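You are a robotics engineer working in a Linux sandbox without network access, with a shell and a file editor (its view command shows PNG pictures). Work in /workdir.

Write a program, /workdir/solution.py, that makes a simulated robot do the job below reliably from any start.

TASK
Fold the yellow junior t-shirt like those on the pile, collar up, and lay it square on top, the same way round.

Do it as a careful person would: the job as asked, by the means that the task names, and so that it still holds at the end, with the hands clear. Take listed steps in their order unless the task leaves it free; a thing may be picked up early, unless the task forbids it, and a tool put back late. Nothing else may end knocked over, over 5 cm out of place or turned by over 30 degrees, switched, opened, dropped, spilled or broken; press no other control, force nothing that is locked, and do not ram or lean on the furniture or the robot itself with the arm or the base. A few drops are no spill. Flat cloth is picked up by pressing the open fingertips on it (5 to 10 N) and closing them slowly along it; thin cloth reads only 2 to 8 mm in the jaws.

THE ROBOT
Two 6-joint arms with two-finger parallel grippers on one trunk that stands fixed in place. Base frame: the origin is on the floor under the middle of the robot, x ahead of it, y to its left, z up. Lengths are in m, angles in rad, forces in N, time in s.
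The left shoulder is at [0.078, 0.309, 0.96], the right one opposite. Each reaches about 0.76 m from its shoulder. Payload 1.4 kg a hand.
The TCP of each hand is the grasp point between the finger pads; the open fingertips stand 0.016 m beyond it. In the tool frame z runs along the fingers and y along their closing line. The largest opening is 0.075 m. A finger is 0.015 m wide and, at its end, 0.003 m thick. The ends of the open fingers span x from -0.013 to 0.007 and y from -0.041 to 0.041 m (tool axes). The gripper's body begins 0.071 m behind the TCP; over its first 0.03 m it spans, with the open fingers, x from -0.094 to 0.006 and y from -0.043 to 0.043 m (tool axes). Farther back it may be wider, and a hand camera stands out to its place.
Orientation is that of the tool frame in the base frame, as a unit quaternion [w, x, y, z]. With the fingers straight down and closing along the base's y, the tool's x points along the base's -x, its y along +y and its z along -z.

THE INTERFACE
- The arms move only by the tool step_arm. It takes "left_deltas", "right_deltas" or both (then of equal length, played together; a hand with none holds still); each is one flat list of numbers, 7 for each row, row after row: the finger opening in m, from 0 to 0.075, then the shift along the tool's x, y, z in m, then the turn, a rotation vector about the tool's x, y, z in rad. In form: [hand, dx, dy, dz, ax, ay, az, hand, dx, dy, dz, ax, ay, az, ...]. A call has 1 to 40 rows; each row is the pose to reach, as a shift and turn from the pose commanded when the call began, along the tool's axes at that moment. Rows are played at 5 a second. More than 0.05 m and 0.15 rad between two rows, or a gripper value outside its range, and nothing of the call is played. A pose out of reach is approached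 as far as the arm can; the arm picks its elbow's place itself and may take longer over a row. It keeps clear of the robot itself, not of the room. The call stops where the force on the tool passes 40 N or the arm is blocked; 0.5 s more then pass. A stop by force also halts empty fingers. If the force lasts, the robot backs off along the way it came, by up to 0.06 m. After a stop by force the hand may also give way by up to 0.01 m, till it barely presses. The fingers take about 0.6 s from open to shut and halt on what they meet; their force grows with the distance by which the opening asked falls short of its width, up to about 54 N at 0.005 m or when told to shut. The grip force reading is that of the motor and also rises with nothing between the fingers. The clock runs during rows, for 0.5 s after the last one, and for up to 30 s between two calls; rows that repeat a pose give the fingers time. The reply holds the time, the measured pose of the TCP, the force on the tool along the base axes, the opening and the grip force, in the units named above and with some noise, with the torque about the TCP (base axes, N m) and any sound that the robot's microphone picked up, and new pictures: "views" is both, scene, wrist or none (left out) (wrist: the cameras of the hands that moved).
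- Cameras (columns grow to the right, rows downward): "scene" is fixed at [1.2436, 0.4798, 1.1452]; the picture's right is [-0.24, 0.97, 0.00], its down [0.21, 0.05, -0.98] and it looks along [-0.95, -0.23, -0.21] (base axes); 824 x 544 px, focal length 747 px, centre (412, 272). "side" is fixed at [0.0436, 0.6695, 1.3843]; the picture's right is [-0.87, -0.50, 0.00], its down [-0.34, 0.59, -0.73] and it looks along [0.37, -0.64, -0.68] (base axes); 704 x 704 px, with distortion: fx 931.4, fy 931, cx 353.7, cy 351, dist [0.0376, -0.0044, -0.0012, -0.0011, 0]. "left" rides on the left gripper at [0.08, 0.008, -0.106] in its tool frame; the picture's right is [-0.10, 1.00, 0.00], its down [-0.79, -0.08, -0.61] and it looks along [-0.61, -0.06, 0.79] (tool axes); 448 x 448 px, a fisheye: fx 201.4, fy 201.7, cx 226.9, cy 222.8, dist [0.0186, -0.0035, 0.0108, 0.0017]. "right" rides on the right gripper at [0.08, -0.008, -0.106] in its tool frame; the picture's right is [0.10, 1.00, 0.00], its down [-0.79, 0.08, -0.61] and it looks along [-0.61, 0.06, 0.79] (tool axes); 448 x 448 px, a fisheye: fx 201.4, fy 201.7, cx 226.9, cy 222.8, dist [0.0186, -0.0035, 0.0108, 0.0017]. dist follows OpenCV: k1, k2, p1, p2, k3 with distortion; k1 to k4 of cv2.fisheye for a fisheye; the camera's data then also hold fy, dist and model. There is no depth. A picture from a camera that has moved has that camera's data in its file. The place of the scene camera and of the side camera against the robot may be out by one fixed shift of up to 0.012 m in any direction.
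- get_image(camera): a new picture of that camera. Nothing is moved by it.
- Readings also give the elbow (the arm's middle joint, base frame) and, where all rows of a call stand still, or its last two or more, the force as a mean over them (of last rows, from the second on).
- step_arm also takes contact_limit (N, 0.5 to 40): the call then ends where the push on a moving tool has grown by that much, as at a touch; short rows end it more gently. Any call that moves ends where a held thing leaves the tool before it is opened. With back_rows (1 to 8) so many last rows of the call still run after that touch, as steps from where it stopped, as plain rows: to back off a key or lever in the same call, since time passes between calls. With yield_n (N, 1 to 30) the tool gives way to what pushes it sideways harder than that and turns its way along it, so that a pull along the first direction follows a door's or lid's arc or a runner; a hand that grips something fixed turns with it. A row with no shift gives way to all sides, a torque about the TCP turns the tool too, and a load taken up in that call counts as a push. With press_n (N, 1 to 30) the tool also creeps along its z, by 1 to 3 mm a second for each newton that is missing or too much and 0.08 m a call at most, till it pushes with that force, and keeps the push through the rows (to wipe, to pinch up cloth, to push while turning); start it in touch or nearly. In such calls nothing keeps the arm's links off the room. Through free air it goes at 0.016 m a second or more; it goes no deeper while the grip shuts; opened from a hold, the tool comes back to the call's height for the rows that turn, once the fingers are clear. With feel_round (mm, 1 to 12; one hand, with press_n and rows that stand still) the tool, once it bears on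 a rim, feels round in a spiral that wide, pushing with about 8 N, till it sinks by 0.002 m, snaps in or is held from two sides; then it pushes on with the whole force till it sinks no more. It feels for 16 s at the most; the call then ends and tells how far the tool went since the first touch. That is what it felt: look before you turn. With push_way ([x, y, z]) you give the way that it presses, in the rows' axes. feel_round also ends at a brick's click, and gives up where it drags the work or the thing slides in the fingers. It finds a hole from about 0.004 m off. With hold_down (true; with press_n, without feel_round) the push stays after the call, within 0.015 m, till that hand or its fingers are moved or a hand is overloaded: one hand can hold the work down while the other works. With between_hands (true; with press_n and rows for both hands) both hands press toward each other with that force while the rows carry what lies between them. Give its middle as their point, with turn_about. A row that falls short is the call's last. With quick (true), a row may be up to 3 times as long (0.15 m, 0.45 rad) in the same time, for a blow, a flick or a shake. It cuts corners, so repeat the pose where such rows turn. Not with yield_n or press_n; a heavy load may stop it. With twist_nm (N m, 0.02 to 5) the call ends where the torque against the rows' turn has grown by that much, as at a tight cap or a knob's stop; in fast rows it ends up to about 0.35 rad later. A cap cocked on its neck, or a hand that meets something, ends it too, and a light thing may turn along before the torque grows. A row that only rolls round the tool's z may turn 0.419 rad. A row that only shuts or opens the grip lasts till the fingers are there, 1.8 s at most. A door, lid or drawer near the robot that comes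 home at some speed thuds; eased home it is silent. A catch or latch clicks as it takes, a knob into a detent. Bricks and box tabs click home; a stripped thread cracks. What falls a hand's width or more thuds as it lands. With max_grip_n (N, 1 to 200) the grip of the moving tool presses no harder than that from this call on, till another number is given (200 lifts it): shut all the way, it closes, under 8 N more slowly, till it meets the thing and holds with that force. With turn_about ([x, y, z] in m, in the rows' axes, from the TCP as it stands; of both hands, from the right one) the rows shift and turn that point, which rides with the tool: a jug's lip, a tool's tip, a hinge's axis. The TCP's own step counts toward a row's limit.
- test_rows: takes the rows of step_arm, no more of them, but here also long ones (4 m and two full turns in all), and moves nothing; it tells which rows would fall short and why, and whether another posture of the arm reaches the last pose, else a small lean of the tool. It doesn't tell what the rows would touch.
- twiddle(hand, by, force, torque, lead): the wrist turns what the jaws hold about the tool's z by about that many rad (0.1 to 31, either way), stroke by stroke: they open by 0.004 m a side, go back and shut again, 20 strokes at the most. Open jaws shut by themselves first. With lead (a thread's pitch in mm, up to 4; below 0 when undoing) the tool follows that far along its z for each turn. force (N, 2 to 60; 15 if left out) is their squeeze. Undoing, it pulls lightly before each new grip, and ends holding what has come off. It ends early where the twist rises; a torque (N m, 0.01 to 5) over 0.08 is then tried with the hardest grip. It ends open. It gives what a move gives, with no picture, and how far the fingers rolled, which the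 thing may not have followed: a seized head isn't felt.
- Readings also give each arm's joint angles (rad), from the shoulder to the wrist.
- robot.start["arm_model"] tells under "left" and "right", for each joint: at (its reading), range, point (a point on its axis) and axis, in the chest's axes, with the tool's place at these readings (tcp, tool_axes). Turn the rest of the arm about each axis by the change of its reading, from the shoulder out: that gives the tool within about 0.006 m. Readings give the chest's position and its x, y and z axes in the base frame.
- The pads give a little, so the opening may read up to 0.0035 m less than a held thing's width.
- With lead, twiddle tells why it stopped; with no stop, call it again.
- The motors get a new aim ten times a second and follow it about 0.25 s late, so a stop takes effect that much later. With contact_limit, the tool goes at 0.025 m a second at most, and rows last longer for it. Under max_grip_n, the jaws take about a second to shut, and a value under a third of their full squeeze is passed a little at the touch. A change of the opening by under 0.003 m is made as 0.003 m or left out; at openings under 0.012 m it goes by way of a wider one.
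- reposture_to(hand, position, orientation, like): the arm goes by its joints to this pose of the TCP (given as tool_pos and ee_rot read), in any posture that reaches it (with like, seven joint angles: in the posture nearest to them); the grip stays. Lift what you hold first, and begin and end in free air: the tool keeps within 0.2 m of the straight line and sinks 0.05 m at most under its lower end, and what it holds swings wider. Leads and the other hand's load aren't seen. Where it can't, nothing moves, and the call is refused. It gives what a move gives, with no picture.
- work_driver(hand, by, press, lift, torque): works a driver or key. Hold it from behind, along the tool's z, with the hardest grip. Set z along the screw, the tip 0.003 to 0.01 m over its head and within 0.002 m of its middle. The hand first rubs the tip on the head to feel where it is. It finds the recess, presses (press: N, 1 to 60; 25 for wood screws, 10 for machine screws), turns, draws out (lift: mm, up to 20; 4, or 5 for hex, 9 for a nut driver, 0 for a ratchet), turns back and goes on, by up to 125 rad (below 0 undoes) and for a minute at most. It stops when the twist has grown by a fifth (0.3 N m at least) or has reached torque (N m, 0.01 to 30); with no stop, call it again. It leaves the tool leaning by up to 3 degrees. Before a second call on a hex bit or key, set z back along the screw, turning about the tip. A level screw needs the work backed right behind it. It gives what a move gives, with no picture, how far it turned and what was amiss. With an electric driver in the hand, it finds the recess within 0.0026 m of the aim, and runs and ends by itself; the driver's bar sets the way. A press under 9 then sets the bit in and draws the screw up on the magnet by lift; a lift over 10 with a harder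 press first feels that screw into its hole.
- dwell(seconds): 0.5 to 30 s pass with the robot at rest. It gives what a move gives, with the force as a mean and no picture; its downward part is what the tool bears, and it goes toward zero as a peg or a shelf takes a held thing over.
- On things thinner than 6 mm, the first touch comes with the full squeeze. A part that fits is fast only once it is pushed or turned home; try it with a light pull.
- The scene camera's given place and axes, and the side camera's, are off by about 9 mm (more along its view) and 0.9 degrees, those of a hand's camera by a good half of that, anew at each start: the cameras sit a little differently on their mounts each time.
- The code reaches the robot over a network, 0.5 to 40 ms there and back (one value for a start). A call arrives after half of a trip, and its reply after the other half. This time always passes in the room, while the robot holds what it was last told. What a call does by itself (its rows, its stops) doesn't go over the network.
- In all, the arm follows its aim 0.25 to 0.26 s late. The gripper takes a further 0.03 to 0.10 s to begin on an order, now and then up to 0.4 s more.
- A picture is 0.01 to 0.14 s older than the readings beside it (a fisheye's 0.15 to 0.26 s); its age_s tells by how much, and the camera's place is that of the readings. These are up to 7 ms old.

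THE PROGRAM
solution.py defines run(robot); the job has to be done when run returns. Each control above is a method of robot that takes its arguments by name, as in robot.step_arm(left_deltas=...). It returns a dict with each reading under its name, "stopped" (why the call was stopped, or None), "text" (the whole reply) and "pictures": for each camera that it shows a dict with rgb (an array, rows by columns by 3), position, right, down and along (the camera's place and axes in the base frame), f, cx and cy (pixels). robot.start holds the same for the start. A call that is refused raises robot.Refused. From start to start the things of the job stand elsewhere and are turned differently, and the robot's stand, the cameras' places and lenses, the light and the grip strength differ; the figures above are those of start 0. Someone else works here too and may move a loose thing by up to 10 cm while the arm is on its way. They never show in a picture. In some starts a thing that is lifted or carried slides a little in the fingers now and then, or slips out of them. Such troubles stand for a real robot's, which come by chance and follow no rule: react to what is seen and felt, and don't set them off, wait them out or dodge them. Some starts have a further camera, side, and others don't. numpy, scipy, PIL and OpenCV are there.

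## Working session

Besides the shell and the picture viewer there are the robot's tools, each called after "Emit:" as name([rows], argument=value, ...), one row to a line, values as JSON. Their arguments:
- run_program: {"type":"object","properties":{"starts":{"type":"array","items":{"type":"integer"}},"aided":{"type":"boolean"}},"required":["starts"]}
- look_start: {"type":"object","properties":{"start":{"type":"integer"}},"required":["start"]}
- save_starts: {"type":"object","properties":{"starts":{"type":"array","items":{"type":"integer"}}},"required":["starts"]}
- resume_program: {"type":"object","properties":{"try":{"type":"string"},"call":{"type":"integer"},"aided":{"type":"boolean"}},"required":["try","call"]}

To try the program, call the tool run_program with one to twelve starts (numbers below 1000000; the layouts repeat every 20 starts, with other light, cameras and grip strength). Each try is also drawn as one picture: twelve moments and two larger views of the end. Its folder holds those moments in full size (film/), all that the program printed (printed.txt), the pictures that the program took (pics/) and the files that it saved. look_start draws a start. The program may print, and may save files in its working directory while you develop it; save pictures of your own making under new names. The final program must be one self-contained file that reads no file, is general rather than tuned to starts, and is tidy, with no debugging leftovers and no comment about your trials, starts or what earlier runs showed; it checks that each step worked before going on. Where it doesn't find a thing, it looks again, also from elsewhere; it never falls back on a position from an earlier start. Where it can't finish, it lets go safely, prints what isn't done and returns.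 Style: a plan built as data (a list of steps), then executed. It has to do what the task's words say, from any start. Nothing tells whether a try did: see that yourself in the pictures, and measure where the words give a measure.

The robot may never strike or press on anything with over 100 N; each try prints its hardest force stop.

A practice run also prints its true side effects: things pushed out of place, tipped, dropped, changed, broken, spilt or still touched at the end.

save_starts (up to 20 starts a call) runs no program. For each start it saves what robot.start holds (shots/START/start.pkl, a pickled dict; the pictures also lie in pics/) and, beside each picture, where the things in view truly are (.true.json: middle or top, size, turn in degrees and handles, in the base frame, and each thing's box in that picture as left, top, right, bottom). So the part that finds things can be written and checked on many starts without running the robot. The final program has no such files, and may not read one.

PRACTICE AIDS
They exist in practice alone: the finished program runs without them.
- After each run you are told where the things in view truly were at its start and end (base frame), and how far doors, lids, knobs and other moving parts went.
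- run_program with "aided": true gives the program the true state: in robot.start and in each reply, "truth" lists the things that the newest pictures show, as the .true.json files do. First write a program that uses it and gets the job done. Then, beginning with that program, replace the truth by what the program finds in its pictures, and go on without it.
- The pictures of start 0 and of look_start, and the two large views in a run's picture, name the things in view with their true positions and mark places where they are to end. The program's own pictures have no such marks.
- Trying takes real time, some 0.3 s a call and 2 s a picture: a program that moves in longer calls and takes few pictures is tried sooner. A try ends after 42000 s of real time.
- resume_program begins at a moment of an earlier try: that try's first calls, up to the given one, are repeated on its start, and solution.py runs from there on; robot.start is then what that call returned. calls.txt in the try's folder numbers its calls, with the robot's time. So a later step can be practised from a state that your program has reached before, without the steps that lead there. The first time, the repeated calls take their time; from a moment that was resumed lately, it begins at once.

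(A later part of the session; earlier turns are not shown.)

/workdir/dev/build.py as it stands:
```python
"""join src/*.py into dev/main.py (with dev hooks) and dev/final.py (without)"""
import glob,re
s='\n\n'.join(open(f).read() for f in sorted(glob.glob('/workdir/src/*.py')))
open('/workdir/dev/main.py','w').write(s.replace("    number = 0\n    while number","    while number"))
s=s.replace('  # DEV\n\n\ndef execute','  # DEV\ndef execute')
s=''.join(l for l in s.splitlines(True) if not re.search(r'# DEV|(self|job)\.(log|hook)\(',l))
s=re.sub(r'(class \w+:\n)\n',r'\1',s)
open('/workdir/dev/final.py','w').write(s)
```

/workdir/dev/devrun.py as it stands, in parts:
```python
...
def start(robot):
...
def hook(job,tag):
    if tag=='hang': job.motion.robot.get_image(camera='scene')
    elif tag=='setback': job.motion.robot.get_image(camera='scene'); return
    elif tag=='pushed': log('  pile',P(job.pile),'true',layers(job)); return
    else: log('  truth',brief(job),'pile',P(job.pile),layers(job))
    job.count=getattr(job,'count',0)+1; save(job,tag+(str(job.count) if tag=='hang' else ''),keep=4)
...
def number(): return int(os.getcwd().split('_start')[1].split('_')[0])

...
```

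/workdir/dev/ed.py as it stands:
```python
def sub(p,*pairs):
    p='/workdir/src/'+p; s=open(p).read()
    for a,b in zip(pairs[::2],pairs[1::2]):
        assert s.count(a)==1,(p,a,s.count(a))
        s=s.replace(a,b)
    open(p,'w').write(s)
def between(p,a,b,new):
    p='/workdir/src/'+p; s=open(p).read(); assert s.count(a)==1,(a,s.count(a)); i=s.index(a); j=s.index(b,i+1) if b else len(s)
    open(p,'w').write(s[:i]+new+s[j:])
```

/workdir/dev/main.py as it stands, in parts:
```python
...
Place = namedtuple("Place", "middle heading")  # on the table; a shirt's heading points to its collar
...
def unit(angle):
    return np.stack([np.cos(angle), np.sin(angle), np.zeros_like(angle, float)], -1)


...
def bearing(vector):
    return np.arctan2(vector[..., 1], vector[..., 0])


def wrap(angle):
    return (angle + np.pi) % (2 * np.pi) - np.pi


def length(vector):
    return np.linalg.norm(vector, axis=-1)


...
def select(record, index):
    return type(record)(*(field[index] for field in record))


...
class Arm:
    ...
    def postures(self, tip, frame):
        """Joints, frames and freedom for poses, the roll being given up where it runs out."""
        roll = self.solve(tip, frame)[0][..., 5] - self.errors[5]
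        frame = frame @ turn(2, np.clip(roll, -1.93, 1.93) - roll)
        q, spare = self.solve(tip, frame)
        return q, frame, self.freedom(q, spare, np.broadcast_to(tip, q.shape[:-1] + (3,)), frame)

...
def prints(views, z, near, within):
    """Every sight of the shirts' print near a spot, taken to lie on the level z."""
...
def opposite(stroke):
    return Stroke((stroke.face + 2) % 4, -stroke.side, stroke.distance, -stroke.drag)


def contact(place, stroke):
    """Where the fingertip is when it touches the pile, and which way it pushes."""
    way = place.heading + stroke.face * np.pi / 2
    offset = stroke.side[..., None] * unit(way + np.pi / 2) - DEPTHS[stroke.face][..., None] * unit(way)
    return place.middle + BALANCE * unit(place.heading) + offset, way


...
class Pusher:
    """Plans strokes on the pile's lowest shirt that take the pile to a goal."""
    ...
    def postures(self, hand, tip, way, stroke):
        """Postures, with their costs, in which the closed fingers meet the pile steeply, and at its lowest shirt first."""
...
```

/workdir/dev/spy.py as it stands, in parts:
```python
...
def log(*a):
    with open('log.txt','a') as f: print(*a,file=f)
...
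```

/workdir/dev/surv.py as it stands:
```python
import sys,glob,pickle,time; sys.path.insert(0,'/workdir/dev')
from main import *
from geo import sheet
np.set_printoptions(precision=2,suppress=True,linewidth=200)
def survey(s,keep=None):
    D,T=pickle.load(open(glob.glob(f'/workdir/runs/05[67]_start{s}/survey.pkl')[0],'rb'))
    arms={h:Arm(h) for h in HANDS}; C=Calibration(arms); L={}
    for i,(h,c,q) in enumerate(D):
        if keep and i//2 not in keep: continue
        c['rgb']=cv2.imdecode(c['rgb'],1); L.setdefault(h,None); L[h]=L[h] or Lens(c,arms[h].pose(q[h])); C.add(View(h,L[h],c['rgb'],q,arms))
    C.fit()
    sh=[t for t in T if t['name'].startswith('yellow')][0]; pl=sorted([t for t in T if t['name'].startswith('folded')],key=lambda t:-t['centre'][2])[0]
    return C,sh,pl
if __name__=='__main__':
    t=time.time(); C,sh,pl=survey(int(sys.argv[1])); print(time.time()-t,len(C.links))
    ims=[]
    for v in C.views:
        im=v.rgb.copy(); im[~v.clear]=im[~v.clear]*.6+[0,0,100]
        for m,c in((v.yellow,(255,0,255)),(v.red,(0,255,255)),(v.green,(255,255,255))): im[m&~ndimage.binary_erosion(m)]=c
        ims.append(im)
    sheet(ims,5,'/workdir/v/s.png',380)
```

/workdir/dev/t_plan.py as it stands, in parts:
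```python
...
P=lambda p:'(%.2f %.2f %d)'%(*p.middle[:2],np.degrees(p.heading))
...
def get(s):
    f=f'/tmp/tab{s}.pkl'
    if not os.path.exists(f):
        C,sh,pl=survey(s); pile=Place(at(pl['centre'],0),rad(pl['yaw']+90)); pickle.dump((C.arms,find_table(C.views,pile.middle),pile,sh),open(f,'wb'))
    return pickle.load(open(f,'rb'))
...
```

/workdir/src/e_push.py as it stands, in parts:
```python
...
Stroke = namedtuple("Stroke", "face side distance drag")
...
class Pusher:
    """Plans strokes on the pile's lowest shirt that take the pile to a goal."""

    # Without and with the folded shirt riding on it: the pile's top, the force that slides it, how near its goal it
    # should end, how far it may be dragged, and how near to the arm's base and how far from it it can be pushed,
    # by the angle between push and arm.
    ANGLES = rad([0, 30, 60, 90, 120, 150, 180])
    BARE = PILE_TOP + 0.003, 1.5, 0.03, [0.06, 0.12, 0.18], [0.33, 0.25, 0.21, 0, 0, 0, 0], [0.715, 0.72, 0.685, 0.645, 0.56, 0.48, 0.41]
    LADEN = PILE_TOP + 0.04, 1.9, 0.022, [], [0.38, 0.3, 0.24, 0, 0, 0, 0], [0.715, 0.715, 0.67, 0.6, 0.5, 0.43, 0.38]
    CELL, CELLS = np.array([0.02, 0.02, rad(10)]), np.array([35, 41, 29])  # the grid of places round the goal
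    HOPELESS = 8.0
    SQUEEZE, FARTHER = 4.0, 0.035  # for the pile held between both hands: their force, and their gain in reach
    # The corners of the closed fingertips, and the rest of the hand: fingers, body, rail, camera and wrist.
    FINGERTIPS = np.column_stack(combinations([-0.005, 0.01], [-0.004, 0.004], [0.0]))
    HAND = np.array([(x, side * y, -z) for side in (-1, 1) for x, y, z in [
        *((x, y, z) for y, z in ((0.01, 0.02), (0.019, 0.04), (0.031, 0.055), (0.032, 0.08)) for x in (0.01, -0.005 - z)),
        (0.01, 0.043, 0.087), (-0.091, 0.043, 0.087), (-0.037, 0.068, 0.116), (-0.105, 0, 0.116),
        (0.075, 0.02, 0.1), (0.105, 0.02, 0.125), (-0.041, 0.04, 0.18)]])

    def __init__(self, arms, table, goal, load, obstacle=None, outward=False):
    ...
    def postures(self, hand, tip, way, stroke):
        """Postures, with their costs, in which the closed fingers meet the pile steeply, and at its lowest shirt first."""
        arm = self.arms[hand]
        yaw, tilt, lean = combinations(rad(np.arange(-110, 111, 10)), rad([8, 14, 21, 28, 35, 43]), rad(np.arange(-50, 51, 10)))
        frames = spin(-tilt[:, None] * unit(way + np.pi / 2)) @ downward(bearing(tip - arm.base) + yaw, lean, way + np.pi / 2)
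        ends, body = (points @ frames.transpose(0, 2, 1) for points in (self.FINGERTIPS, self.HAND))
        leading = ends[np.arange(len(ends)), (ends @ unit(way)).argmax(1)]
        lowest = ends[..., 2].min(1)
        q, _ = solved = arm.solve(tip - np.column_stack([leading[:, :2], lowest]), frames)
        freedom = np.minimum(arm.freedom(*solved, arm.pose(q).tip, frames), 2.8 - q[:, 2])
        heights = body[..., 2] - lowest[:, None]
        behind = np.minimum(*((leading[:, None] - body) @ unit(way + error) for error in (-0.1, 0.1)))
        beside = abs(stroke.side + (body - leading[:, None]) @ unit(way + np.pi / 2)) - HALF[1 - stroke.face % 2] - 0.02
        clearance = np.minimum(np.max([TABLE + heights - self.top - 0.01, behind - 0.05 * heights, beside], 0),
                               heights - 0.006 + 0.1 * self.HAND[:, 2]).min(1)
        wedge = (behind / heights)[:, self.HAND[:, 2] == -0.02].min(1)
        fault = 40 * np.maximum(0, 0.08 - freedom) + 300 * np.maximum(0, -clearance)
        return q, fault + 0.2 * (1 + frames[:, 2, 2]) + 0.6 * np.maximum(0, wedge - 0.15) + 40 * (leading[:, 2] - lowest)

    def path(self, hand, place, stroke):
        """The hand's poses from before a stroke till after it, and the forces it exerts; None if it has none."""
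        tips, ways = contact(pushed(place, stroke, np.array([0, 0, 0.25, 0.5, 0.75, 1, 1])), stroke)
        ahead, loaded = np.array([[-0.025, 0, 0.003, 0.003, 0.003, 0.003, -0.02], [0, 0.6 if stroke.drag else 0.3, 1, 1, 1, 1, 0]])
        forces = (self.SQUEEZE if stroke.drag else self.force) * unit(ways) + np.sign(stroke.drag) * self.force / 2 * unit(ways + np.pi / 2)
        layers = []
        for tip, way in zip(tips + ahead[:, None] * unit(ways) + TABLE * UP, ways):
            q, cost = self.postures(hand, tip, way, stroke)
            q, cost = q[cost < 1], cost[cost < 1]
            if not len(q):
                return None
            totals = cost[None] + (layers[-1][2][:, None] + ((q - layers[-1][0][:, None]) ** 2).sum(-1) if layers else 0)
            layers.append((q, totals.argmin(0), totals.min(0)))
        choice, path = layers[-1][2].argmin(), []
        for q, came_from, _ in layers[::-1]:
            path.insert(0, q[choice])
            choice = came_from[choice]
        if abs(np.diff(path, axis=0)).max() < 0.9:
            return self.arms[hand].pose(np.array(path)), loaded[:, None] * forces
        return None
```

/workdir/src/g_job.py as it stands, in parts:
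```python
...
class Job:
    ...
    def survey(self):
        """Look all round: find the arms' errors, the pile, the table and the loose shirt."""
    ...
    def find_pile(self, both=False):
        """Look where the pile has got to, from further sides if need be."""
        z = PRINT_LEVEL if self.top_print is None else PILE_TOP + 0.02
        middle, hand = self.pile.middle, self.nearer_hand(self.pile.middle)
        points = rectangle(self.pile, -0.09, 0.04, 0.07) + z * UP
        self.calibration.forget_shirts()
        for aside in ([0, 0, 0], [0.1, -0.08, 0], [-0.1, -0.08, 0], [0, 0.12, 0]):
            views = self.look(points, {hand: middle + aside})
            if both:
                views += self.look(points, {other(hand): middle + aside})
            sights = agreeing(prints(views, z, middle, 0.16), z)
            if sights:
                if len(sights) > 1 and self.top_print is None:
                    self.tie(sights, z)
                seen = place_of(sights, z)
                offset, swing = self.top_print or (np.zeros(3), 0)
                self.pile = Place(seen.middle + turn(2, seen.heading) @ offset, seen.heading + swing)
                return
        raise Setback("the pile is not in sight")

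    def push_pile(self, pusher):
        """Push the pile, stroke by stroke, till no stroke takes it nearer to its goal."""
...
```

```bash
cd /workdir/dev; cat > hauls.py <<'EOF'
import sys,re,glob
for r in sys.argv[1:]:
  for d in sorted(glob.glob(f'/workdir/runs/{int(r):03d}_start*')):
    L=open(d+'/log.txt').read().splitlines(); n=0
    for i,l in enumerate(L):
        if re.match(r' +stroke \w+\+',l) and n<2:
            n+=1; P=lambda x:re.sub(r'0\.','',' '.join(re.findall(r'\(.*?\)',x)[::3]))
            b=[x for x in L[:i] if x.startswith('  pile')][-1]; a=([x for x in L[i:] if x.startswith('  pile')] or [''])[0]
            print(d[14:],'est/true',P(b),'->',P(a))
            for x in [x for x in L[:i] if x.startswith('    how')][-2:]: h=eval(x[8:]); print('    ',re.sub(r"[ ']",'',str({k:h[k] for k in('al','z','tilt','lean','cam')})))
EOF
python3 hauls.py 86 87
```

```text
086_start24 est/true (710 -036 71) (718 -045 68) -> (641 -016 55) (635 -011 60)
     {al:[1,-8,-2,0,2,3],z:[0,3,5,5,6,6],tilt:8,lean:-8,cam:-180}
     {al:[0,-4,7,8,8,7],z:[-1,1,3,2,3,5],tilt:8,lean:20,cam:-180}
086_start26 est/true (695 014 32) (701 006 30) -> (571 -046 39) (580 -063 29)
     {al:[-2,-9,0,0,0,-3],z:[-4,3,2,2,1,3],tilt:8,lean:-16,cam:-180}
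     {al:[0,-8,-6,-5,-4,0],z:[1,0,4,4,5,6],tilt:8,lean:8,cam:-89}
086_start4 est/true (706 -042 68) (714 -049 65) -> (708 -029 52) (713 -036 58)
     {al:[0,-4,26,32,30,27],z:[0,2,6,3,1,0],tilt:8,lean:-8,cam:89}
     {al:[0,-1,44,48,44,42],z:[-3,-1,0,-2,-1,0],tilt:8,lean:20,cam:-180}
086_start4 est/true (724 013 65) (738 000 72) -> 
     {al:[-1,-1,31,28,27,27],z:[-2,1,8,5,1,2],tilt:8,lean:-12,cam:88}
     {al:[0,3,35,40,39,34],z:[-2,1,0,0,1,1],tilt:8,lean:20,cam:-180}
086_start6 est/true (692 017 32) (701 006 30) -> (577 -043 38) (584 -060 29)
     {al:[-1,-9,2,3,0,-3],z:[-1,3,2,1,3,3],tilt:8,lean:-16,cam:180}
     {al:[-1,-6,-2,-3,-1,2],z:[1,1,4,5,5,5],tilt:8,lean:8,cam:-89}
087_start24 est/true (708 -041 72) (719 -048 70) -> (650 -019 59) (655 -022 59)
     {al:[0,7,11,11,23,26],z:[-1,3,1,0,5,5],tilt:13,lean:-21,cam:15}
     {al:[-2,16,17,20,33,36],z:[-3,-2,0,0,0,5],tilt:8,lean:20,cam:-2}
087_start26 est/true (708 -014 20) (705 -016 19) -> 
     {al:[0,6,10,37,35,30],z:[-2,-2,0,2,0,1],tilt:8,lean:-20,cam:6}
     {al:[1,7,7,25,25,23],z:[-1,5,5,7,3,1],tilt:29,lean:20,cam:-61}
087_start4 est/true (729 -049 84) (738 -050 82) -> (713 -040 70) (738 -048 73)
     {al:[-1,11,18,32,35,30],z:[0,0,0,4,2,2],tilt:8,lean:-10,cam:4}
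     {al:[0,16,21,42,39,38],z:[-5,3,-1,4,2,3],tilt:14,lean:31,cam:-6}
087_start4 est/true (713 -040 70) (738 -048 73) -> (716 -038 70) (739 -049 73)
     {al:[1,13,28,28,27,26],z:[-1,5,7,2,3,1],tilt:27,lean:-24,cam:53}
     {al:[0,23,47,43,41,39],z:[-2,0,1,0,0,0],tilt:16,lean:30,cam:-21}
087_start44 est/true (728 -046 85) (741 -051 84) -> (741 -044 82) (756 -049 79)
     {al:[1,12,37,38,35,32],z:[-1,-2,7,1,1,1],tilt:7,lean:-20,cam:-2}
     {al:[0,17,42,42,40,35],z:[-1,1,3,1,1,3],tilt:8,lean:20,cam:-8}
087_start44 est/true (741 -044 82) (756 -049 79) -> (744 -043 87) (757 -049 84)
     {al:[0,8,38,36,34,32],z:[-1,-2,7,3,0,1],tilt:14,lean:-31,cam:5}
     {al:[-1,15,46,44,41,39],z:[-1,0,1,2,2,1],tilt:13,lean:31,cam:0}
087_start46 est/true (707 -013 19) (706 -017 19) -> (622 -045 15) (621 -048 15)
     {al:[0,6,9,6,3,2],z:[-1,-1,-1,-1,-1,-2],tilt:20,lean:-28,cam:9}
     {al:[-1,6,3,6,7,8],z:[-1,6,8,7,4,4],tilt:22,lean:20,cam:-41}
087_start6 est/true (704 -012 20) (704 -015 19) -> (680 -008 31) (689 -017 32)
     {al:[-2,7,7,32,38,36],z:[-1,-2,0,0,-1,0],tilt:14,lean:-31,cam:6}
     {al:[2,8,6,25,26,26],z:[0,3,5,6,5,4],tilt:29,lean:20,cam:-58}
087_start6 est/true (680 -008 31) (689 -017 32) -> (663 -010 40) (670 -016 41)
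     {al:[0,8,5,36,35,34],z:[-1,-1,0,0,0,0],tilt:6,lean:-21,cam:-2}
     {al:[0,7,7,26,24,24],z:[-1,8,10,10,5,5],tilt:28,lean:11,cam:-64}
```

```bash
cd /workdir/dev; cat > t_h.py <<'EOF'
from t_plan import *
arms,T,pile,sh=get(4); p=Pusher.__new__(Pusher); p.arms=arms; p.table=T; p.obstacle=None; p.top,p.force,p.tolerance,p.drags,*p.reach=Pusher.BARE
for pl in ((.689,-.09,50),(.70,-.065,62),(.709,-.045,71),(.715,-.045,71),(.712,-.03,78),(.73,-.048,83),(.692,.012,31),(.704,-.015,19)):
    P_=Place(np.r_[pl[:2],0],rad(pl[2])); o=''
    for side in (.045,.062,.072):
        st=select(Stroke(np.array([int(pl[2]<40)]),np.array([side]),np.zeros(1),np.array([.12])),0)
        for h,s in (('right',st),('left',opposite(st))):
            tip,way=contact(P_,s); off=tip-at(arms[h].base,0); q,c=p.postures(h,tip-.025*unit(way)+TABLE*UP,way,s); q2,c2=p.postures(h,tip+TABLE*UP,way,s)
            o+=' %s %3.0f/%3.0f %3.0f %3.0f'%(h[0],length(off)*1e3,np.degrees(abs(wrap(way-bearing(off)))),c.min()*100,c2.min()*100)
        o+=' |'
    print(pl,o)
EOF
python3 t_h.py
```

```text
(0.689, -0.09, 50)  r 538/ 34  22  22 l 721/108 1421 1073 | r 529/ 32  22  22 l 705/108 834 633 | r 524/ 31  22  22 l 696/108 667 541 |
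(0.7, -0.065, 62)  r 564/ 46  20  20 l 697/ 98 326 120 | r 552/ 45  20  22 l 680/ 98  82 106 | r 545/ 44  20  22 l 670/ 98  75  57 |
(0.709, -0.045, 71)  r 588/ 55  20  20 l 680/ 90  47  57 | r 574/ 54  17  17 l 663/ 90  17  27 | r 566/ 54  17  17 l 653/ 90  17  27 |
(0.715, -0.045, 71)  r 593/ 55  20  20 l 686/ 90  45  57 | r 580/ 54  17  19 l 669/ 90  18  27 | r 571/ 54  17  17 l 659/ 90  18  27 |
(0.712, -0.03, 78)  r 604/ 62  14  17 l 665/ 84  28  28 | r 589/ 61  14  14 l 648/ 83  15  14 | r 580/ 61  14  18 l 638/ 83  15  14 |
(0.73, -0.048, 83)  r 624/ 70  16  16 l 678/ 77  27  28 | r 608/ 69  14  16 l 662/ 77  17  16 | r 599/ 69  14   9 l 652/ 77  17  12 |
(0.692, 0.012, 31)  r 663/103  68  49 l 586/ 35  20  22 | r 647/103  71  52 l 577/ 34  22  22 | r 637/104  56  29 l 571/ 33  22  22 |
(0.704, -0.015, 19)  r 646/ 93  28  24 l 613/ 48  19  20 | r 629/ 93  28  14 l 600/ 46  20  20 | r 619/ 93  15  14 l 593/ 46  20  20 |
```

```bash
cd /workdir/dev; cat > /tmp/e1.py <<'EOF'
from ed import *
sub('e_push.py',"[0.06, 0.12, 0.18]","[0.07, 0.11, 0.15]","[0, 0.6 if stroke.drag else 0.3, 1,","[0, 1 if stroke.drag else 0.3, 1,","SQUEEZE, FARTHER = 4.0,","SQUEEZE, FARTHER = 7.0,")
sub('g_job.py',"prints(views, z, middle, 0.16)","prints(views, z, middle, 0.18)")
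EOF
PYTHONPATH=. python3 /tmp/e1.py; python3 build.py; python3 t_plan.py 4 6 | sed 's/S1.*) A/A/'; cat > ../solution.py <<'EOF'
import sys; sys.path.insert(0,'/workdir/dev')
from devrun import *
def run(robot):
    Pusher.SQUEEZE=(6.,8.,10.)[number()//20%3]
    job,_=start(robot); job.survey(); job.find_pile(); hook(job,'pushed'); log('site',P(job.pile_site))
    pu=Pusher(job.arms,job.table,job.pile_site,Pusher.BARE); ns=pu.next_stroke; n=[0]
    def nx(p):
        if n[0]: return None
        r=ns(p); n[0]=bool(r and r[0].drag); return r
    pu.next_stroke=nx
    try: job.push_pile(pu)
    except Setback as e: log(repr(e)); return
EOF
```

```text
4 pile (0.69 -0.09 50) A (0.44 0.16 45) B (0.61 -0.18 90) cost 2.47 0.86 4+1s
    out r0:39/13 rl0:110/10 l2:84/13 l2:73/14 left 0.015 0 | back r0:62/13 r3:73/35 r0:39/34 left 0.001 1
6 pile (0.69 0.01 31) A (0.44 0.16 45) B (0.61 -0.18 90) cost 2.74 1.01 5+1s
    out l3:28/21 rl1:150/18 l3:73/27 l2:62/14 left 0.022 1 | back r0:62/13 r0:95/13 l3:28/35 r0:84/34 left 0.008 3
```

Emit:
run_program(starts=[4,24,44,6,26,46,64,84], aided=true)

```text
start 4: the program ran to its end; ended at 110 s after 45 calls; force stops 0; side effects: junior pile was pushed out of place; picture: runs/088_start4/film.png
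truly, at the start (base frame, m): yellow junior t-shirt middle [0.45, 0.074, 0.77], its own corners (two of the hem, then the upper outer ends) [[0.423, 0.049, 0.742], [0.469, 0.059, 0.742], [0.532, 0.033, 0.741], [0.387, 0.146, 0.741]], the middle of its top edge [0.49, 0.125, 0.741], 20% lying open
truly, at the end (base frame, m): yellow junior t-shirt middle [0.45, 0.074, 0.77], its own corners (two of the hem, then the upper outer ends) [[0.423, 0.049, 0.742], [0.469, 0.059, 0.742], [0.532, 0.033, 0.741], [0.387, 0.146, 0.741]], the middle of its top edge [0.49, 0.125, 0.741], 20% lying open; folded yellow t-shirt middle [0.684, -0.027, 0.792], turned -33.0 degrees; folded yellow t-shirt middle [0.682, -0.024, 0.771], turned -32.0 degrees; folded yellow t-shirt middle [0.687, -0.025, 0.75], turned -33.0 degrees

start 24: the program ran to its end; ended at 111 s after 46 calls; force stops 0; side effects: junior pile was pushed out of place; picture: runs/088_start24/film.png
truly, at the start (base frame, m): yellow junior t-shirt middle [0.45, 0.074, 0.77], its own corners (two of the hem, then the upper outer ends) [[0.423, 0.049, 0.742], [0.469, 0.059, 0.742], [0.532, 0.033, 0.741], [0.387, 0.146, 0.741]], the middle of its top edge [0.49, 0.125, 0.741], 20% lying open
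truly, at the end (base frame, m): yellow junior t-shirt middle [0.45, 0.074, 0.77], its own corners (two of the hem, then the upper outer ends) [[0.423, 0.049, 0.742], [0.469, 0.059, 0.742], [0.532, 0.033, 0.741], [0.387, 0.146, 0.741]], the middle of its top edge [0.49, 0.125, 0.741], 20% lying open; folded yellow t-shirt middle [0.636, -0.014, 0.792], turned -23.0 degrees; folded yellow t-shirt middle [0.637, -0.012, 0.771], turned -24.0 degrees; folded yellow t-shirt middle [0.64, -0.012, 0.75], turned -25.0 degrees

start 44: the program ran to its end; ended at 116 s after 47 calls; force stops 0; side effects: junior pile was pushed out of place; picture: runs/088_start44/film.png
truly, at the start (base frame, m): yellow junior t-shirt middle [0.45, 0.074, 0.77], its own corners (two of the hem, then the upper outer ends) [[0.423, 0.049, 0.742], [0.469, 0.059, 0.742], [0.532, 0.033, 0.741], [0.387, 0.146, 0.741]], the middle of its top edge [0.49, 0.125, 0.741], 20% lying open
truly, at the end (base frame, m): yellow junior t-shirt middle [0.45, 0.074, 0.77], its own corners (two of the hem, then the upper outer ends) [[0.423, 0.049, 0.742], [0.469, 0.059, 0.742], [0.532, 0.033, 0.741], [0.387, 0.146, 0.741]], the middle of its top edge [0.49, 0.125, 0.741], 20% lying open; folded yellow t-shirt middle [0.633, -0.017, 0.792], turned -24.0 degrees; folded yellow t-shirt middle [0.633, -0.016, 0.771], turned -23.0 degrees; folded yellow t-shirt middle [0.637, -0.015, 0.75], turned -25.0 degrees

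start 6: the program ran to its end; ended at 113 s after 47 calls; force stops 0; side effects: none; picture: runs/088_start6/film.png
truly, at the start (base frame, m): yellow junior t-shirt middle [0.441, 0.092, 0.77], its own corners (two of the hem, then the upper outer ends) [[0.41, 0.074, 0.742], [0.457, 0.073, 0.742], [0.513, 0.035, 0.741], [0.395, 0.176, 0.741]], the middle of its top edge [0.491, 0.134, 0.741], 21% lying open
truly, at the end (base frame, m): yellow junior t-shirt middle [0.424, 0.107, 0.764], its own corners (two of the hem, then the upper outer ends) [[0.399, 0.087, 0.742], [0.452, 0.088, 0.741], [0.51, 0.042, 0.741], [0.389, 0.185, 0.741]], the middle of its top edge [0.489, 0.139, 0.742], 22% lying open; folded yellow t-shirt middle [0.678, -0.026, 0.792], turned -60.0 degrees; folded yellow t-shirt middle [0.679, -0.031, 0.771], turned -59.0 degrees; folded yellow t-shirt middle [0.683, -0.026, 0.75], turned -64.0 degrees

start 26: the program ran to its end; ended at 114 s after 46 calls; force stops 0; side effects: junior pile was pushed out of place; junior pile was pushed out of place; picture: runs/088_start26/film.png
truly, at the start (base frame, m): yellow junior t-shirt middle [0.441, 0.092, 0.77], its own corners (two of the hem, then the upper outer ends) [[0.41, 0.074, 0.742], [0.457, 0.073, 0.742], [0.513, 0.035, 0.741], [0.395, 0.176, 0.741]], the middle of its top edge [0.491, 0.134, 0.741], 21% lying open
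truly, at the end (base frame, m): yellow junior t-shirt middle [0.433, 0.102, 0.765], its own corners (two of the hem, then the upper outer ends) [[0.407, 0.081, 0.742], [0.457, 0.081, 0.741], [0.514, 0.045, 0.741], [0.392, 0.179, 0.741]], the middle of its top edge [0.487, 0.139, 0.741], 21% lying open; folded yellow t-shirt middle [0.595, 0.014, 0.792], turned -11.0 degrees; folded yellow t-shirt middle [0.603, -0.069, 0.771], turned -62.0 degrees; folded yellow t-shirt middle [0.603, -0.044, 0.75], turned -71.0 degrees

start 46: the program ran to its end; ended at 114 s after 46 calls; force stops 0; side effects: junior pile was pushed out of place; junior pile was pushed out of place; junior pile was pushed out of place; picture: runs/088_start46/film.png
truly, at the start (base frame, m): yellow junior t-shirt middle [0.441, 0.092, 0.77], its own corners (two of the hem, then the upper outer ends) [[0.41, 0.074, 0.742], [0.457, 0.073, 0.742], [0.513, 0.035, 0.741], [0.395, 0.176, 0.741]], the middle of its top edge [0.491, 0.134, 0.741], 21% lying open
truly, at the end (base frame, m): yellow junior t-shirt middle [0.429, 0.133, 0.765], its own corners (two of the hem, then the upper outer ends) [[0.403, 0.108, 0.742], [0.456, 0.109, 0.741], [0.526, 0.062, 0.741], [0.381, 0.205, 0.741]], the middle of its top edge [0.483, 0.17, 0.742], 22% lying open; folded yellow t-shirt middle [0.728, -0.019, 0.773], turned -48.0 degrees; folded yellow t-shirt middle [0.715, -0.006, 0.764], turned -70.0 degrees; folded yellow t-shirt middle [0.7, 0.107, 0.784], turned 5.0 degrees

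start 64: the program ran to its end; ended at 113 s after 45 calls; force stops 0; side effects: junior pile was pushed out of place; picture: runs/088_start64/film.png
truly, at the start (base frame, m): yellow junior t-shirt middle [0.45, 0.074, 0.77], its own corners (two of the hem, then the upper outer ends) [[0.423, 0.049, 0.742], [0.469, 0.059, 0.742], [0.532, 0.033, 0.741], [0.387, 0.146, 0.741]], the middle of its top edge [0.49, 0.125, 0.741], 20% lying open
truly, at the end (base frame, m): yellow junior t-shirt middle [0.45, 0.074, 0.77], its own corners (two of the hem, then the upper outer ends) [[0.423, 0.049, 0.742], [0.469, 0.059, 0.742], [0.531, 0.033, 0.741], [0.387, 0.146, 0.741]], the middle of its top edge [0.49, 0.125, 0.741], 20% lying open; folded yellow t-shirt middle [0.63, -0.004, 0.792], turned -21.0 degrees; folded yellow t-shirt middle [0.633, -0.008, 0.771], turned -20.0 degrees; folded yellow t-shirt middle [0.637, -0.009, 0.75], turned -21.0 degrees

start 84: the program ran to its end; ended at 114 s after 45 calls; force stops 0; side effects: junior pile was pushed out of place; picture: runs/088_start84/film.png
truly, at the start (base frame, m): yellow junior t-shirt middle [0.45, 0.074, 0.77], its own corners (two of the hem, then the upper outer ends) [[0.423, 0.049, 0.742], [0.469, 0.059, 0.742], [0.532, 0.033, 0.741], [0.387, 0.146, 0.741]], the middle of its top edge [0.49, 0.125, 0.741], 20% lying open
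truly, at the end (base frame, m): yellow junior t-shirt middle [0.45, 0.074, 0.77], its own corners (two of the hem, then the upper outer ends) [[0.423, 0.049, 0.742], [0.469, 0.059, 0.742], [0.532, 0.033, 0.741], [0.387, 0.146, 0.741]], the middle of its top edge [0.49, 0.125, 0.741], 20% lying open; folded yellow t-shirt middle [0.636, -0.017, 0.792], turned -23.0 degrees; folded yellow t-shirt middle [0.637, -0.016, 0.771], turned -24.0 degrees; folded yellow t-shirt middle [0.64, -0.016, 0.75], turned -26.0 degrees
```

```bash
cd /workdir/dev; python3 hauls.py 88
```

```text
088_start24 est/true (707 -040 71) (718 -047 69) -> (634 -011 68) (640 -012 65)
     {al:[1,10,9,10,12,17],z:[-1,8,10,9,9,9],tilt:14,lean:-20,cam:20}
     {al:[-1,22,18,16,15,17],z:[-1,1,1,1,-1,1],tilt:8,lean:32,cam:10}
088_start26 est/true (706 -014 19) (704 -016 18) -> (596 020 78) (603 -044 19)
     {al:[-2,13,10,10,8,59],z:[-1,-2,-1,0,0,7],tilt:18,lean:-18,cam:8}
     {al:[0,12,9,10,11,42],z:[-1,12,14,14,14,22],tilt:35,lean:24,cam:-86}
088_start4 est/true (709 -039 71) (719 -048 70) -> (683 -023 58) (687 -025 57)
     {al:[0,11,13,36,44,43],z:[-1,4,4,4,9,6],tilt:13,lean:-21,cam:16}
     {al:[0,23,22,55,62,60],z:[-2,0,-1,2,1,3],tilt:8,lean:32,cam:10}
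088_start44 est/true (704 -040 71) (719 -049 70) -> (626 -012 66) (637 -015 65)
     {al:[1,12,10,10,11,15],z:[-1,6,6,7,6,6],tilt:13,lean:-21,cam:16}
     {al:[-1,27,23,20,19,18],z:[-1,3,0,1,1,2],tilt:8,lean:32,cam:9}
088_start46 est/true (705 -014 17) (706 -016 17) -> (721 -017 43) (715 -006 20)
     {al:[0,110,104,96,88,82],z:[-1,7,2,0,2,3],tilt:8,lean:-10,cam:0}
     {al:[1,76,76,72,67,65],z:[-1,29,25,26,29,30],tilt:19,lean:33,cam:-29}
088_start6 est/true (703 -011 18) (704 -013 19) -> (678 -023 29) (683 -026 26)
     {al:[0,14,11,48,53,49],z:[-1,-1,-1,1,2,4],tilt:14,lean:-20,cam:-1}
     {al:[0,10,8,39,39,33],z:[-1,10,11,6,11,8],tilt:35,lean:24,cam:-86}
088_start64 est/true (708 -042 71) (718 -049 69) -> (626 -000 68) (637 -009 69)
     {al:[1,9,10,14,16,16],z:[-1,7,8,8,7,7],tilt:14,lean:-20,cam:21}
     {al:[1,23,18,17,17,18],z:[-2,0,2,-1,-1,-2],tilt:8,lean:32,cam:10}
088_start84 est/true (708 -040 71) (719 -047 70) -> (632 -013 66) (640 -016 64)
     {al:[0,12,11,12,13,17],z:[-1,5,6,6,5,3],tilt:13,lean:-21,cam:16}
     {al:[-1,25,21,18,17,21],z:[-1,1,0,1,0,2],tilt:8,lean:32,cam:9}
```

```bash
cd /workdir/dev; cat > /tmp/e1.py <<'EOF'
from ed import *
sub('e_push.py',"rad([8, 14, 21, 28, 35, 43])","rad([0, 8, 14, 21, 28, 35, 43])",
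"behind - 0.05 * heights, beside]","behind - slope * heights, beside]",
"0.6 * np.maximum(0, wedge - 0.15)","0.6 * np.maximum(0, wedge - slope - 0.1)",
"""lowest shirt first.\"\"\"
        arm = self.arms[hand]
""","""lowest shirt first.\"\"\"
        arm, slope = self.arms[hand], self.OVERHANG if stroke.drag else 0.05  # fingers that squeeze must not ride up
""","    HOPELESS = 8.0\n","    HOPELESS, OVERHANG = 8.0, -0.25\n")
EOF
PYTHONPATH=. python3 /tmp/e1.py; python3 build.py; cat > t_h.py <<'EOF'
from t_plan import *
arms,T,pile,sh=get(4); p=Pusher.__new__(Pusher); p.arms=arms; p.table=T; p.obstacle=None; p.top,p.force,p.tolerance,p.drags,*p.reach=Pusher.BARE
for p.OVERHANG in (-.1,-.25,-.4):
  for pl in ((.709,-.045,71),(.692,.012,31),(.704,-.015,19)):
    P_=Place(np.r_[pl[:2],0],rad(pl[2])); o=''; f=int(pl[2]<40)
    st=select(Stroke(np.array([f]),np.array([(.062,.072)[f]]),np.zeros(1),np.array([.13])),0)
    for h,s in (('right',st),('left',opposite(st))):
        r=p.path(h,P_,s)
        if not r: o+=' none'; continue
        W=contact(P_,s)[1]; o+=' | '+h[0]
        for k in (1,3,5):
            F=r[0].frame[k]; z=F[:,2]; b=Pusher.HAND@F.T; e=Pusher.FINGERTIPS@F.T; ld=e[(e@unit(W)).argmax()]; hh=b[:,2]-e[:,2].min(); w=((ld-b)@unit(W)/hh)
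            o+=' t%.0f l%.0f c%.0f w%.2f/%.2f'%(*np.degrees([np.arctan2(z@unit(W),-z[2]),np.arctan2(z@unit(W+np.pi/2),-z[2]),wrap(bearing(F[:,0])-W)]),w[Pusher.HAND[:,2]==-.02].min(),w[Pusher.HAND[:,2]==-.055].min())
    print(p.OVERHANG,pl[2],o)
EOF
python3 t_h.py
```

```text
-0.1 71  | r t8 l-20 c24 w0.01/-0.05 t8 l-20 c28 w-0.01/-0.08 t8 l-10 c25 w0.01/-0.05 | l t8 l40 c-0 w0.12/0.13 t8 l20 c9 w0.07/0.03 t-0 l10 c-1 w-0.00/-0.00
-0.1 31  | r t8 l-40 c12 w0.04/0.01 t-0 l-20 c5 w-0.02/-0.04 t0 l-10 c3 w-0.02/-0.03 | l t14 l21 c-43 w0.03/-0.08 t14 l21 c-40 w0.04/-0.06 t14 l21 c-46 w0.02/-0.09
-0.1 19  | r t8 l-30 c-3 w0.10/0.09 t8 l-20 c-3 w0.11/0.10 t-0 l-0 c-4 w-0.02/-0.03 | l t8 l20 c-23 w0.02/-0.04 t8 l20 c-27 w-0.00/-0.07 t14 l10 c-44 w0.04/-0.07
-0.25 71  | r t0 l-10 c16 w-0.07/-0.12 t0 l-0 c20 w-0.10/-0.17 t0 l-0 c25 w-0.13/-0.21 | l t8 l40 c-0 w0.12/0.13 t0 l20 c9 w-0.06/-0.10 t-0 l0 c19 w-0.10/-0.16
-0.25 31  | r t0 l-40 c5 w-0.03/-0.05 t-0 l-20 c-5 w-0.03/-0.05 t-0 l-0 c-17 w-0.09/-0.14 | l t8 l10 c-46 w-0.07/-0.19 t8 l10 c-52 w-0.08/-0.22 t8 l10 c-58 w-0.10/-0.25
-0.25 19  | r t-0 l-30 c-3 w-0.02/-0.04 t-0 l-10 c-13 w-0.07/-0.12 t-0 l-0 c-14 w-0.07/-0.12 | l t0 l20 c-23 w-0.11/-0.18 t0 l20 c-28 w-0.13/-0.21 t-0 l20 c-33 w-0.15/-0.25
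-0.4 71  | r t0 l-20 c44 w-0.19/-0.32 t-0 l-10 c50 w-0.22/-0.36 t0 l-0 c45 w-0.21/-0.35 | l t0 l40 c8 w-0.08/-0.17 t0 l20 c9 w-0.06/-0.10 t-0 l0 c19 w-0.10/-0.16
-0.4 31  | r t-0 l-40 c-3 w-0.03/-0.07 t-0 l-20 c-14 w-0.09/-0.16 t-0 l-0 c-37 w-0.18/-0.29 | l t-0 l20 c-55 w-0.23/-0.39 t0 l0 c-43 w-0.20/-0.33 t0 l0 c-49 w-0.23/-0.37
-0.4 19  | r t-0 l-40 c-2 w-0.03/-0.06 t-0 l-20 c-12 w-0.08/-0.14 t-0 l-0 c-24 w-0.12/-0.20 | l t0 l20 c-42 w-0.19/-0.31 t-0 l10 c-49 w-0.21/-0.35 t0 l0 c-45 w-0.21/-0.35
```

```bash
cd /workdir; sed -i 's|Pusher.SQUEEZE=(6.,8.,10.)\[number()//20%3\]|Pusher.SQUEEZE,Pusher.OVERHANG=((8,-.1),(8,-.25),(6,-.1),(6,-.25))[number()//20%4]|' solution.py; grep SQUEEZE solution.py
```

```text
    Pusher.SQUEEZE,Pusher.OVERHANG=((8,-.1),(8,-.25),(6,-.1),(6,-.25))[number()//20%4]
```

Emit:
run_program(starts=[6,26,46,66,86,4,24,64], aided=true)

```text
start 6: the program ran to its end; ended at 116 s after 45 calls; force stops 0; side effects: junior pile was pushed out of place; picture: runs/089_start6/film.png
truly, at the start (base frame, m): yellow junior t-shirt middle [0.441, 0.092, 0.77], its own corners (two of the hem, then the upper outer ends) [[0.41, 0.074, 0.742], [0.457, 0.073, 0.742], [0.513, 0.035, 0.741], [0.395, 0.176, 0.741]], the middle of its top edge [0.491, 0.134, 0.741], 21% lying open
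truly, at the end (base frame, m): yellow junior t-shirt middle [0.428, 0.126, 0.766], its own corners (two of the hem, then the upper outer ends) [[0.406, 0.097, 0.741], [0.456, 0.102, 0.742], [0.537, 0.083, 0.741], [0.38, 0.191, 0.741]], the middle of its top edge [0.482, 0.163, 0.742], 22% lying open; folded yellow t-shirt middle [0.67, -0.018, 0.771], turned -77.0 degrees; folded yellow t-shirt middle [0.67, 0.076, 0.791], turned -11.0 degrees; folded yellow t-shirt middle [0.69, 0.002, 0.75], turned -88.0 degrees

start 26: the program ran to its end; ended at 120 s after 45 calls; force stops 0; side effects: junior pile was pushed out of place; picture: runs/089_start26/film.png
truly, at the start (base frame, m): yellow junior t-shirt middle [0.441, 0.092, 0.77], its own corners (two of the hem, then the upper outer ends) [[0.41, 0.074, 0.742], [0.457, 0.073, 0.742], [0.513, 0.035, 0.741], [0.395, 0.176, 0.741]], the middle of its top edge [0.491, 0.134, 0.741], 21% lying open
truly, at the end (base frame, m): yellow junior t-shirt middle [0.424, 0.094, 0.767], its own corners (two of the hem, then the upper outer ends) [[0.398, 0.078, 0.742], [0.445, 0.074, 0.742], [0.468, 0.026, 0.741], [0.395, 0.176, 0.741]], the middle of its top edge [0.491, 0.133, 0.741], 19% lying open; folded yellow t-shirt middle [0.586, -0.03, 0.792], turned -54.0 degrees; folded yellow t-shirt middle [0.588, -0.041, 0.771], turned -61.0 degrees; folded yellow t-shirt middle [0.598, -0.038, 0.75], turned -60.0 degrees

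start 46: the program ran to its end; ended at 116 s after 46 calls; force stops 0; side effects: junior pile was pushed out of place; picture: runs/089_start46/film.png
truly, at the start (base frame, m): yellow junior t-shirt middle [0.441, 0.092, 0.77], its own corners (two of the hem, then the upper outer ends) [[0.41, 0.074, 0.742], [0.457, 0.073, 0.742], [0.513, 0.035, 0.741], [0.395, 0.176, 0.741]], the middle of its top edge [0.491, 0.134, 0.741], 21% lying open
truly, at the end (base frame, m): yellow junior t-shirt middle [0.411, 0.097, 0.766], its own corners (two of the hem, then the upper outer ends) [[0.383, 0.08, 0.742], [0.428, 0.075, 0.741], [0.453, 0.023, 0.741], [0.393, 0.18, 0.741]], the middle of its top edge [0.489, 0.125, 0.742], 21% lying open; folded yellow t-shirt middle [0.596, -0.045, 0.792], turned -70.0 degrees; folded yellow t-shirt middle [0.591, -0.045, 0.771], turned -70.0 degrees; folded yellow t-shirt middle [0.593, -0.047, 0.75], turned -71.0 degrees

start 66: the program ran to its end; ended at 118 s after 44 calls; force stops 0; side effects: none; picture: runs/089_start66/film.png
truly, at the start (base frame, m): yellow junior t-shirt middle [0.441, 0.092, 0.77], its own corners (two of the hem, then the upper outer ends) [[0.41, 0.074, 0.742], [0.457, 0.073, 0.742], [0.513, 0.035, 0.741], [0.395, 0.176, 0.741]], the middle of its top edge [0.491, 0.134, 0.741], 21% lying open
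truly, at the end (base frame, m): yellow junior t-shirt middle [0.438, 0.1, 0.767], its own corners (two of the hem, then the upper outer ends) [[0.409, 0.076, 0.741], [0.458, 0.077, 0.742], [0.515, 0.039, 0.741], [0.395, 0.176, 0.741]], the middle of its top edge [0.491, 0.134, 0.742], 20% lying open; folded yellow t-shirt middle [0.668, -0.023, 0.792], turned -55.0 degrees; folded yellow t-shirt middle [0.682, -0.026, 0.771], turned -74.0 degrees; folded yellow t-shirt middle [0.691, -0.027, 0.75], turned -77.0 degrees

start 86: the program ran to its end; ended at 117 s after 45 calls; force stops 0; side effects: junior pile was pushed out of place; picture: runs/089_start86/film.png
truly, at the start (base frame, m): yellow junior t-shirt middle [0.441, 0.092, 0.77], its own corners (two of the hem, then the upper outer ends) [[0.41, 0.074, 0.742], [0.457, 0.073, 0.742], [0.513, 0.035, 0.741], [0.395, 0.176, 0.741]], the middle of its top edge [0.491, 0.134, 0.741], 21% lying open
truly, at the end (base frame, m): yellow junior t-shirt middle [0.415, 0.096, 0.766], its own corners (two of the hem, then the upper outer ends) [[0.387, 0.079, 0.742], [0.432, 0.075, 0.741], [0.458, 0.025, 0.741], [0.394, 0.179, 0.741]], the middle of its top edge [0.491, 0.13, 0.742], 21% lying open; folded yellow t-shirt middle [0.588, -0.05, 0.792], turned -70.0 degrees; folded yellow t-shirt middle [0.583, -0.05, 0.771], turned -70.0 degrees; folded yellow t-shirt middle [0.587, -0.051, 0.75], turned -71.0 degrees

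start 4: the program ran to its end; ended at 118 s after 45 calls; force stops 0; side effects: junior pile was pushed out of place; picture: runs/089_start4/film.png
truly, at the start (base frame, m): yellow junior t-shirt middle [0.45, 0.074, 0.77], its own corners (two of the hem, then the upper outer ends) [[0.423, 0.049, 0.742], [0.469, 0.059, 0.742], [0.532, 0.033, 0.741], [0.387, 0.146, 0.741]], the middle of its top edge [0.49, 0.125, 0.741], 20% lying open
truly, at the end (base frame, m): yellow junior t-shirt middle [0.45, 0.074, 0.77], its own corners (two of the hem, then the upper outer ends) [[0.423, 0.049, 0.742], [0.469, 0.059, 0.742], [0.533, 0.035, 0.741], [0.387, 0.146, 0.741]], the middle of its top edge [0.49, 0.125, 0.741], 20% lying open; folded yellow t-shirt middle [0.694, -0.02, 0.792], turned -44.0 degrees; folded yellow t-shirt middle [0.695, -0.018, 0.771], turned -43.0 degrees; folded yellow t-shirt middle [0.698, -0.023, 0.75], turned -42.0 degrees

start 24: the program ran to its end; ended at 115 s after 46 calls; force stops 0; side effects: junior pile was pushed out of place; picture: runs/089_start24/film.png
truly, at the start (base frame, m): yellow junior t-shirt middle [0.45, 0.074, 0.77], its own corners (two of the hem, then the upper outer ends) [[0.423, 0.049, 0.742], [0.469, 0.059, 0.742], [0.532, 0.033, 0.741], [0.387, 0.146, 0.741]], the middle of its top edge [0.49, 0.125, 0.741], 20% lying open
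truly, at the end (base frame, m): yellow junior t-shirt middle [0.45, 0.074, 0.77], its own corners (two of the hem, then the upper outer ends) [[0.423, 0.049, 0.742], [0.469, 0.059, 0.742], [0.532, 0.033, 0.741], [0.387, 0.146, 0.741]], the middle of its top edge [0.49, 0.125, 0.741], 20% lying open; folded yellow t-shirt middle [0.682, -0.022, 0.792], turned -39.0 degrees; folded yellow t-shirt middle [0.679, -0.017, 0.771], turned -38.0 degrees; folded yellow t-shirt middle [0.681, -0.022, 0.75], turned -37.0 degrees

start 64: the program ran to its end; ended at 116 s after 45 calls; force stops 0; side effects: junior pile was pushed out of place; picture: runs/089_start64/film.png
truly, at the start (base frame, m): yellow junior t-shirt middle [0.45, 0.074, 0.77], its own corners (two of the hem, then the upper outer ends) [[0.423, 0.049, 0.742], [0.469, 0.059, 0.742], [0.532, 0.033, 0.741], [0.387, 0.146, 0.741]], the middle of its top edge [0.49, 0.125, 0.741], 20% lying open
truly, at the end (base frame, m): yellow junior t-shirt middle [0.45, 0.074, 0.77], its own corners (two of the hem, then the upper outer ends) [[0.423, 0.049, 0.742], [0.469, 0.059, 0.742], [0.532, 0.033, 0.741], [0.387, 0.146, 0.741]], the middle of its top edge [0.49, 0.125, 0.741], 20% lying open; folded yellow t-shirt middle [0.696, -0.027, 0.792], turned -38.0 degrees; folded yellow t-shirt middle [0.693, -0.021, 0.771], turned -37.0 degrees; folded yellow t-shirt middle [0.694, -0.024, 0.75], turned -37.0 degrees
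```

```bash
cd /workdir/dev; python3 hauls.py 89
```

```text
089_start24 est/true (709 -038 72) (719 -047 70) -> (683 -020 52) (681 -022 53)
     {al:[0,15,13,13,61,57],z:[-1,7,7,7,5,8],tilt:0,lean:0,cam:16}
     {al:[-1,29,26,25,83,80],z:[-2,1,4,4,2,1],tilt:0,lean:20,cam:8}
089_start26 est/true (708 -017 19) (705 -017 19) -> (587 -028 35) (598 -038 30)
     {al:[-1,15,13,11,12,14],z:[1,0,0,1,3,7],tilt:0,lean:-10,cam:-13}
     {al:[-1,7,3,5,3,6],z:[0,8,8,6,7,6],tilt:9,lean:9,cam:-54}
089_start4 est/true (707 -040 71) (718 -048 69) -> (692 -015 45) (698 -023 48)
     {al:[1,12,11,57,56,55],z:[-1,7,7,13,11,10],tilt:8,lean:0,cam:22}
     {al:[0,27,25,83,82,77],z:[-1,0,0,0,3,1],tilt:8,lean:30,cam:-1}
089_start46 est/true (705 -013 19) (704 -016 19) -> (599 -041 19) (593 -047 19)
     {al:[-1,12,9,8,8,7],z:[1,-1,-1,5,3,3],tilt:0,lean:-10,cam:-1}
     {al:[-1,12,6,6,4,4],z:[2,15,7,6,5,3],tilt:7,lean:21,cam:-24}
089_start6 est/true (703 -011 17) (704 -014 18) -> (665 -022 -43) (690 002 2)
     {al:[1,18,65,78,74,67],z:[-2,-1,1,1,2,2],tilt:0,lean:-10,cam:0}
     {al:[0,14,57,61,60,54],z:[-2,16,13,16,16,16],tilt:7,lean:21,cam:-22}
089_start64 est/true (709 -040 71) (719 -048 70) -> (694 -022 52) (694 -024 53)
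     {al:[0,12,9,37,43,46],z:[-1,7,8,6,7,6],tilt:0,lean:0,cam:17}
     {al:[1,24,20,44,48,50],z:[-1,0,2,1,1,1],tilt:0,lean:20,cam:8}
089_start66 est/true (706 -017 19) (705 -017 18) -> (671 -020 35) (691 -027 13)
     {al:[-2,12,7,48,55,52],z:[-1,-1,1,1,1,0],tilt:0,lean:-10,cam:-13}
     {al:[1,7,5,34,43,42],z:[-2,11,9,7,8,9],tilt:9,lean:9,cam:-54}
089_start86 est/true (708 -016 18) (705 -015 18) -> (591 -050 19) (587 -051 19)
     {al:[-1,16,11,10,10,9],z:[-1,-1,1,4,4,3],tilt:0,lean:-10,cam:-2}
     {al:[0,9,7,7,5,6],z:[0,8,9,8,6,3],tilt:7,lean:21,cam:-24}
```

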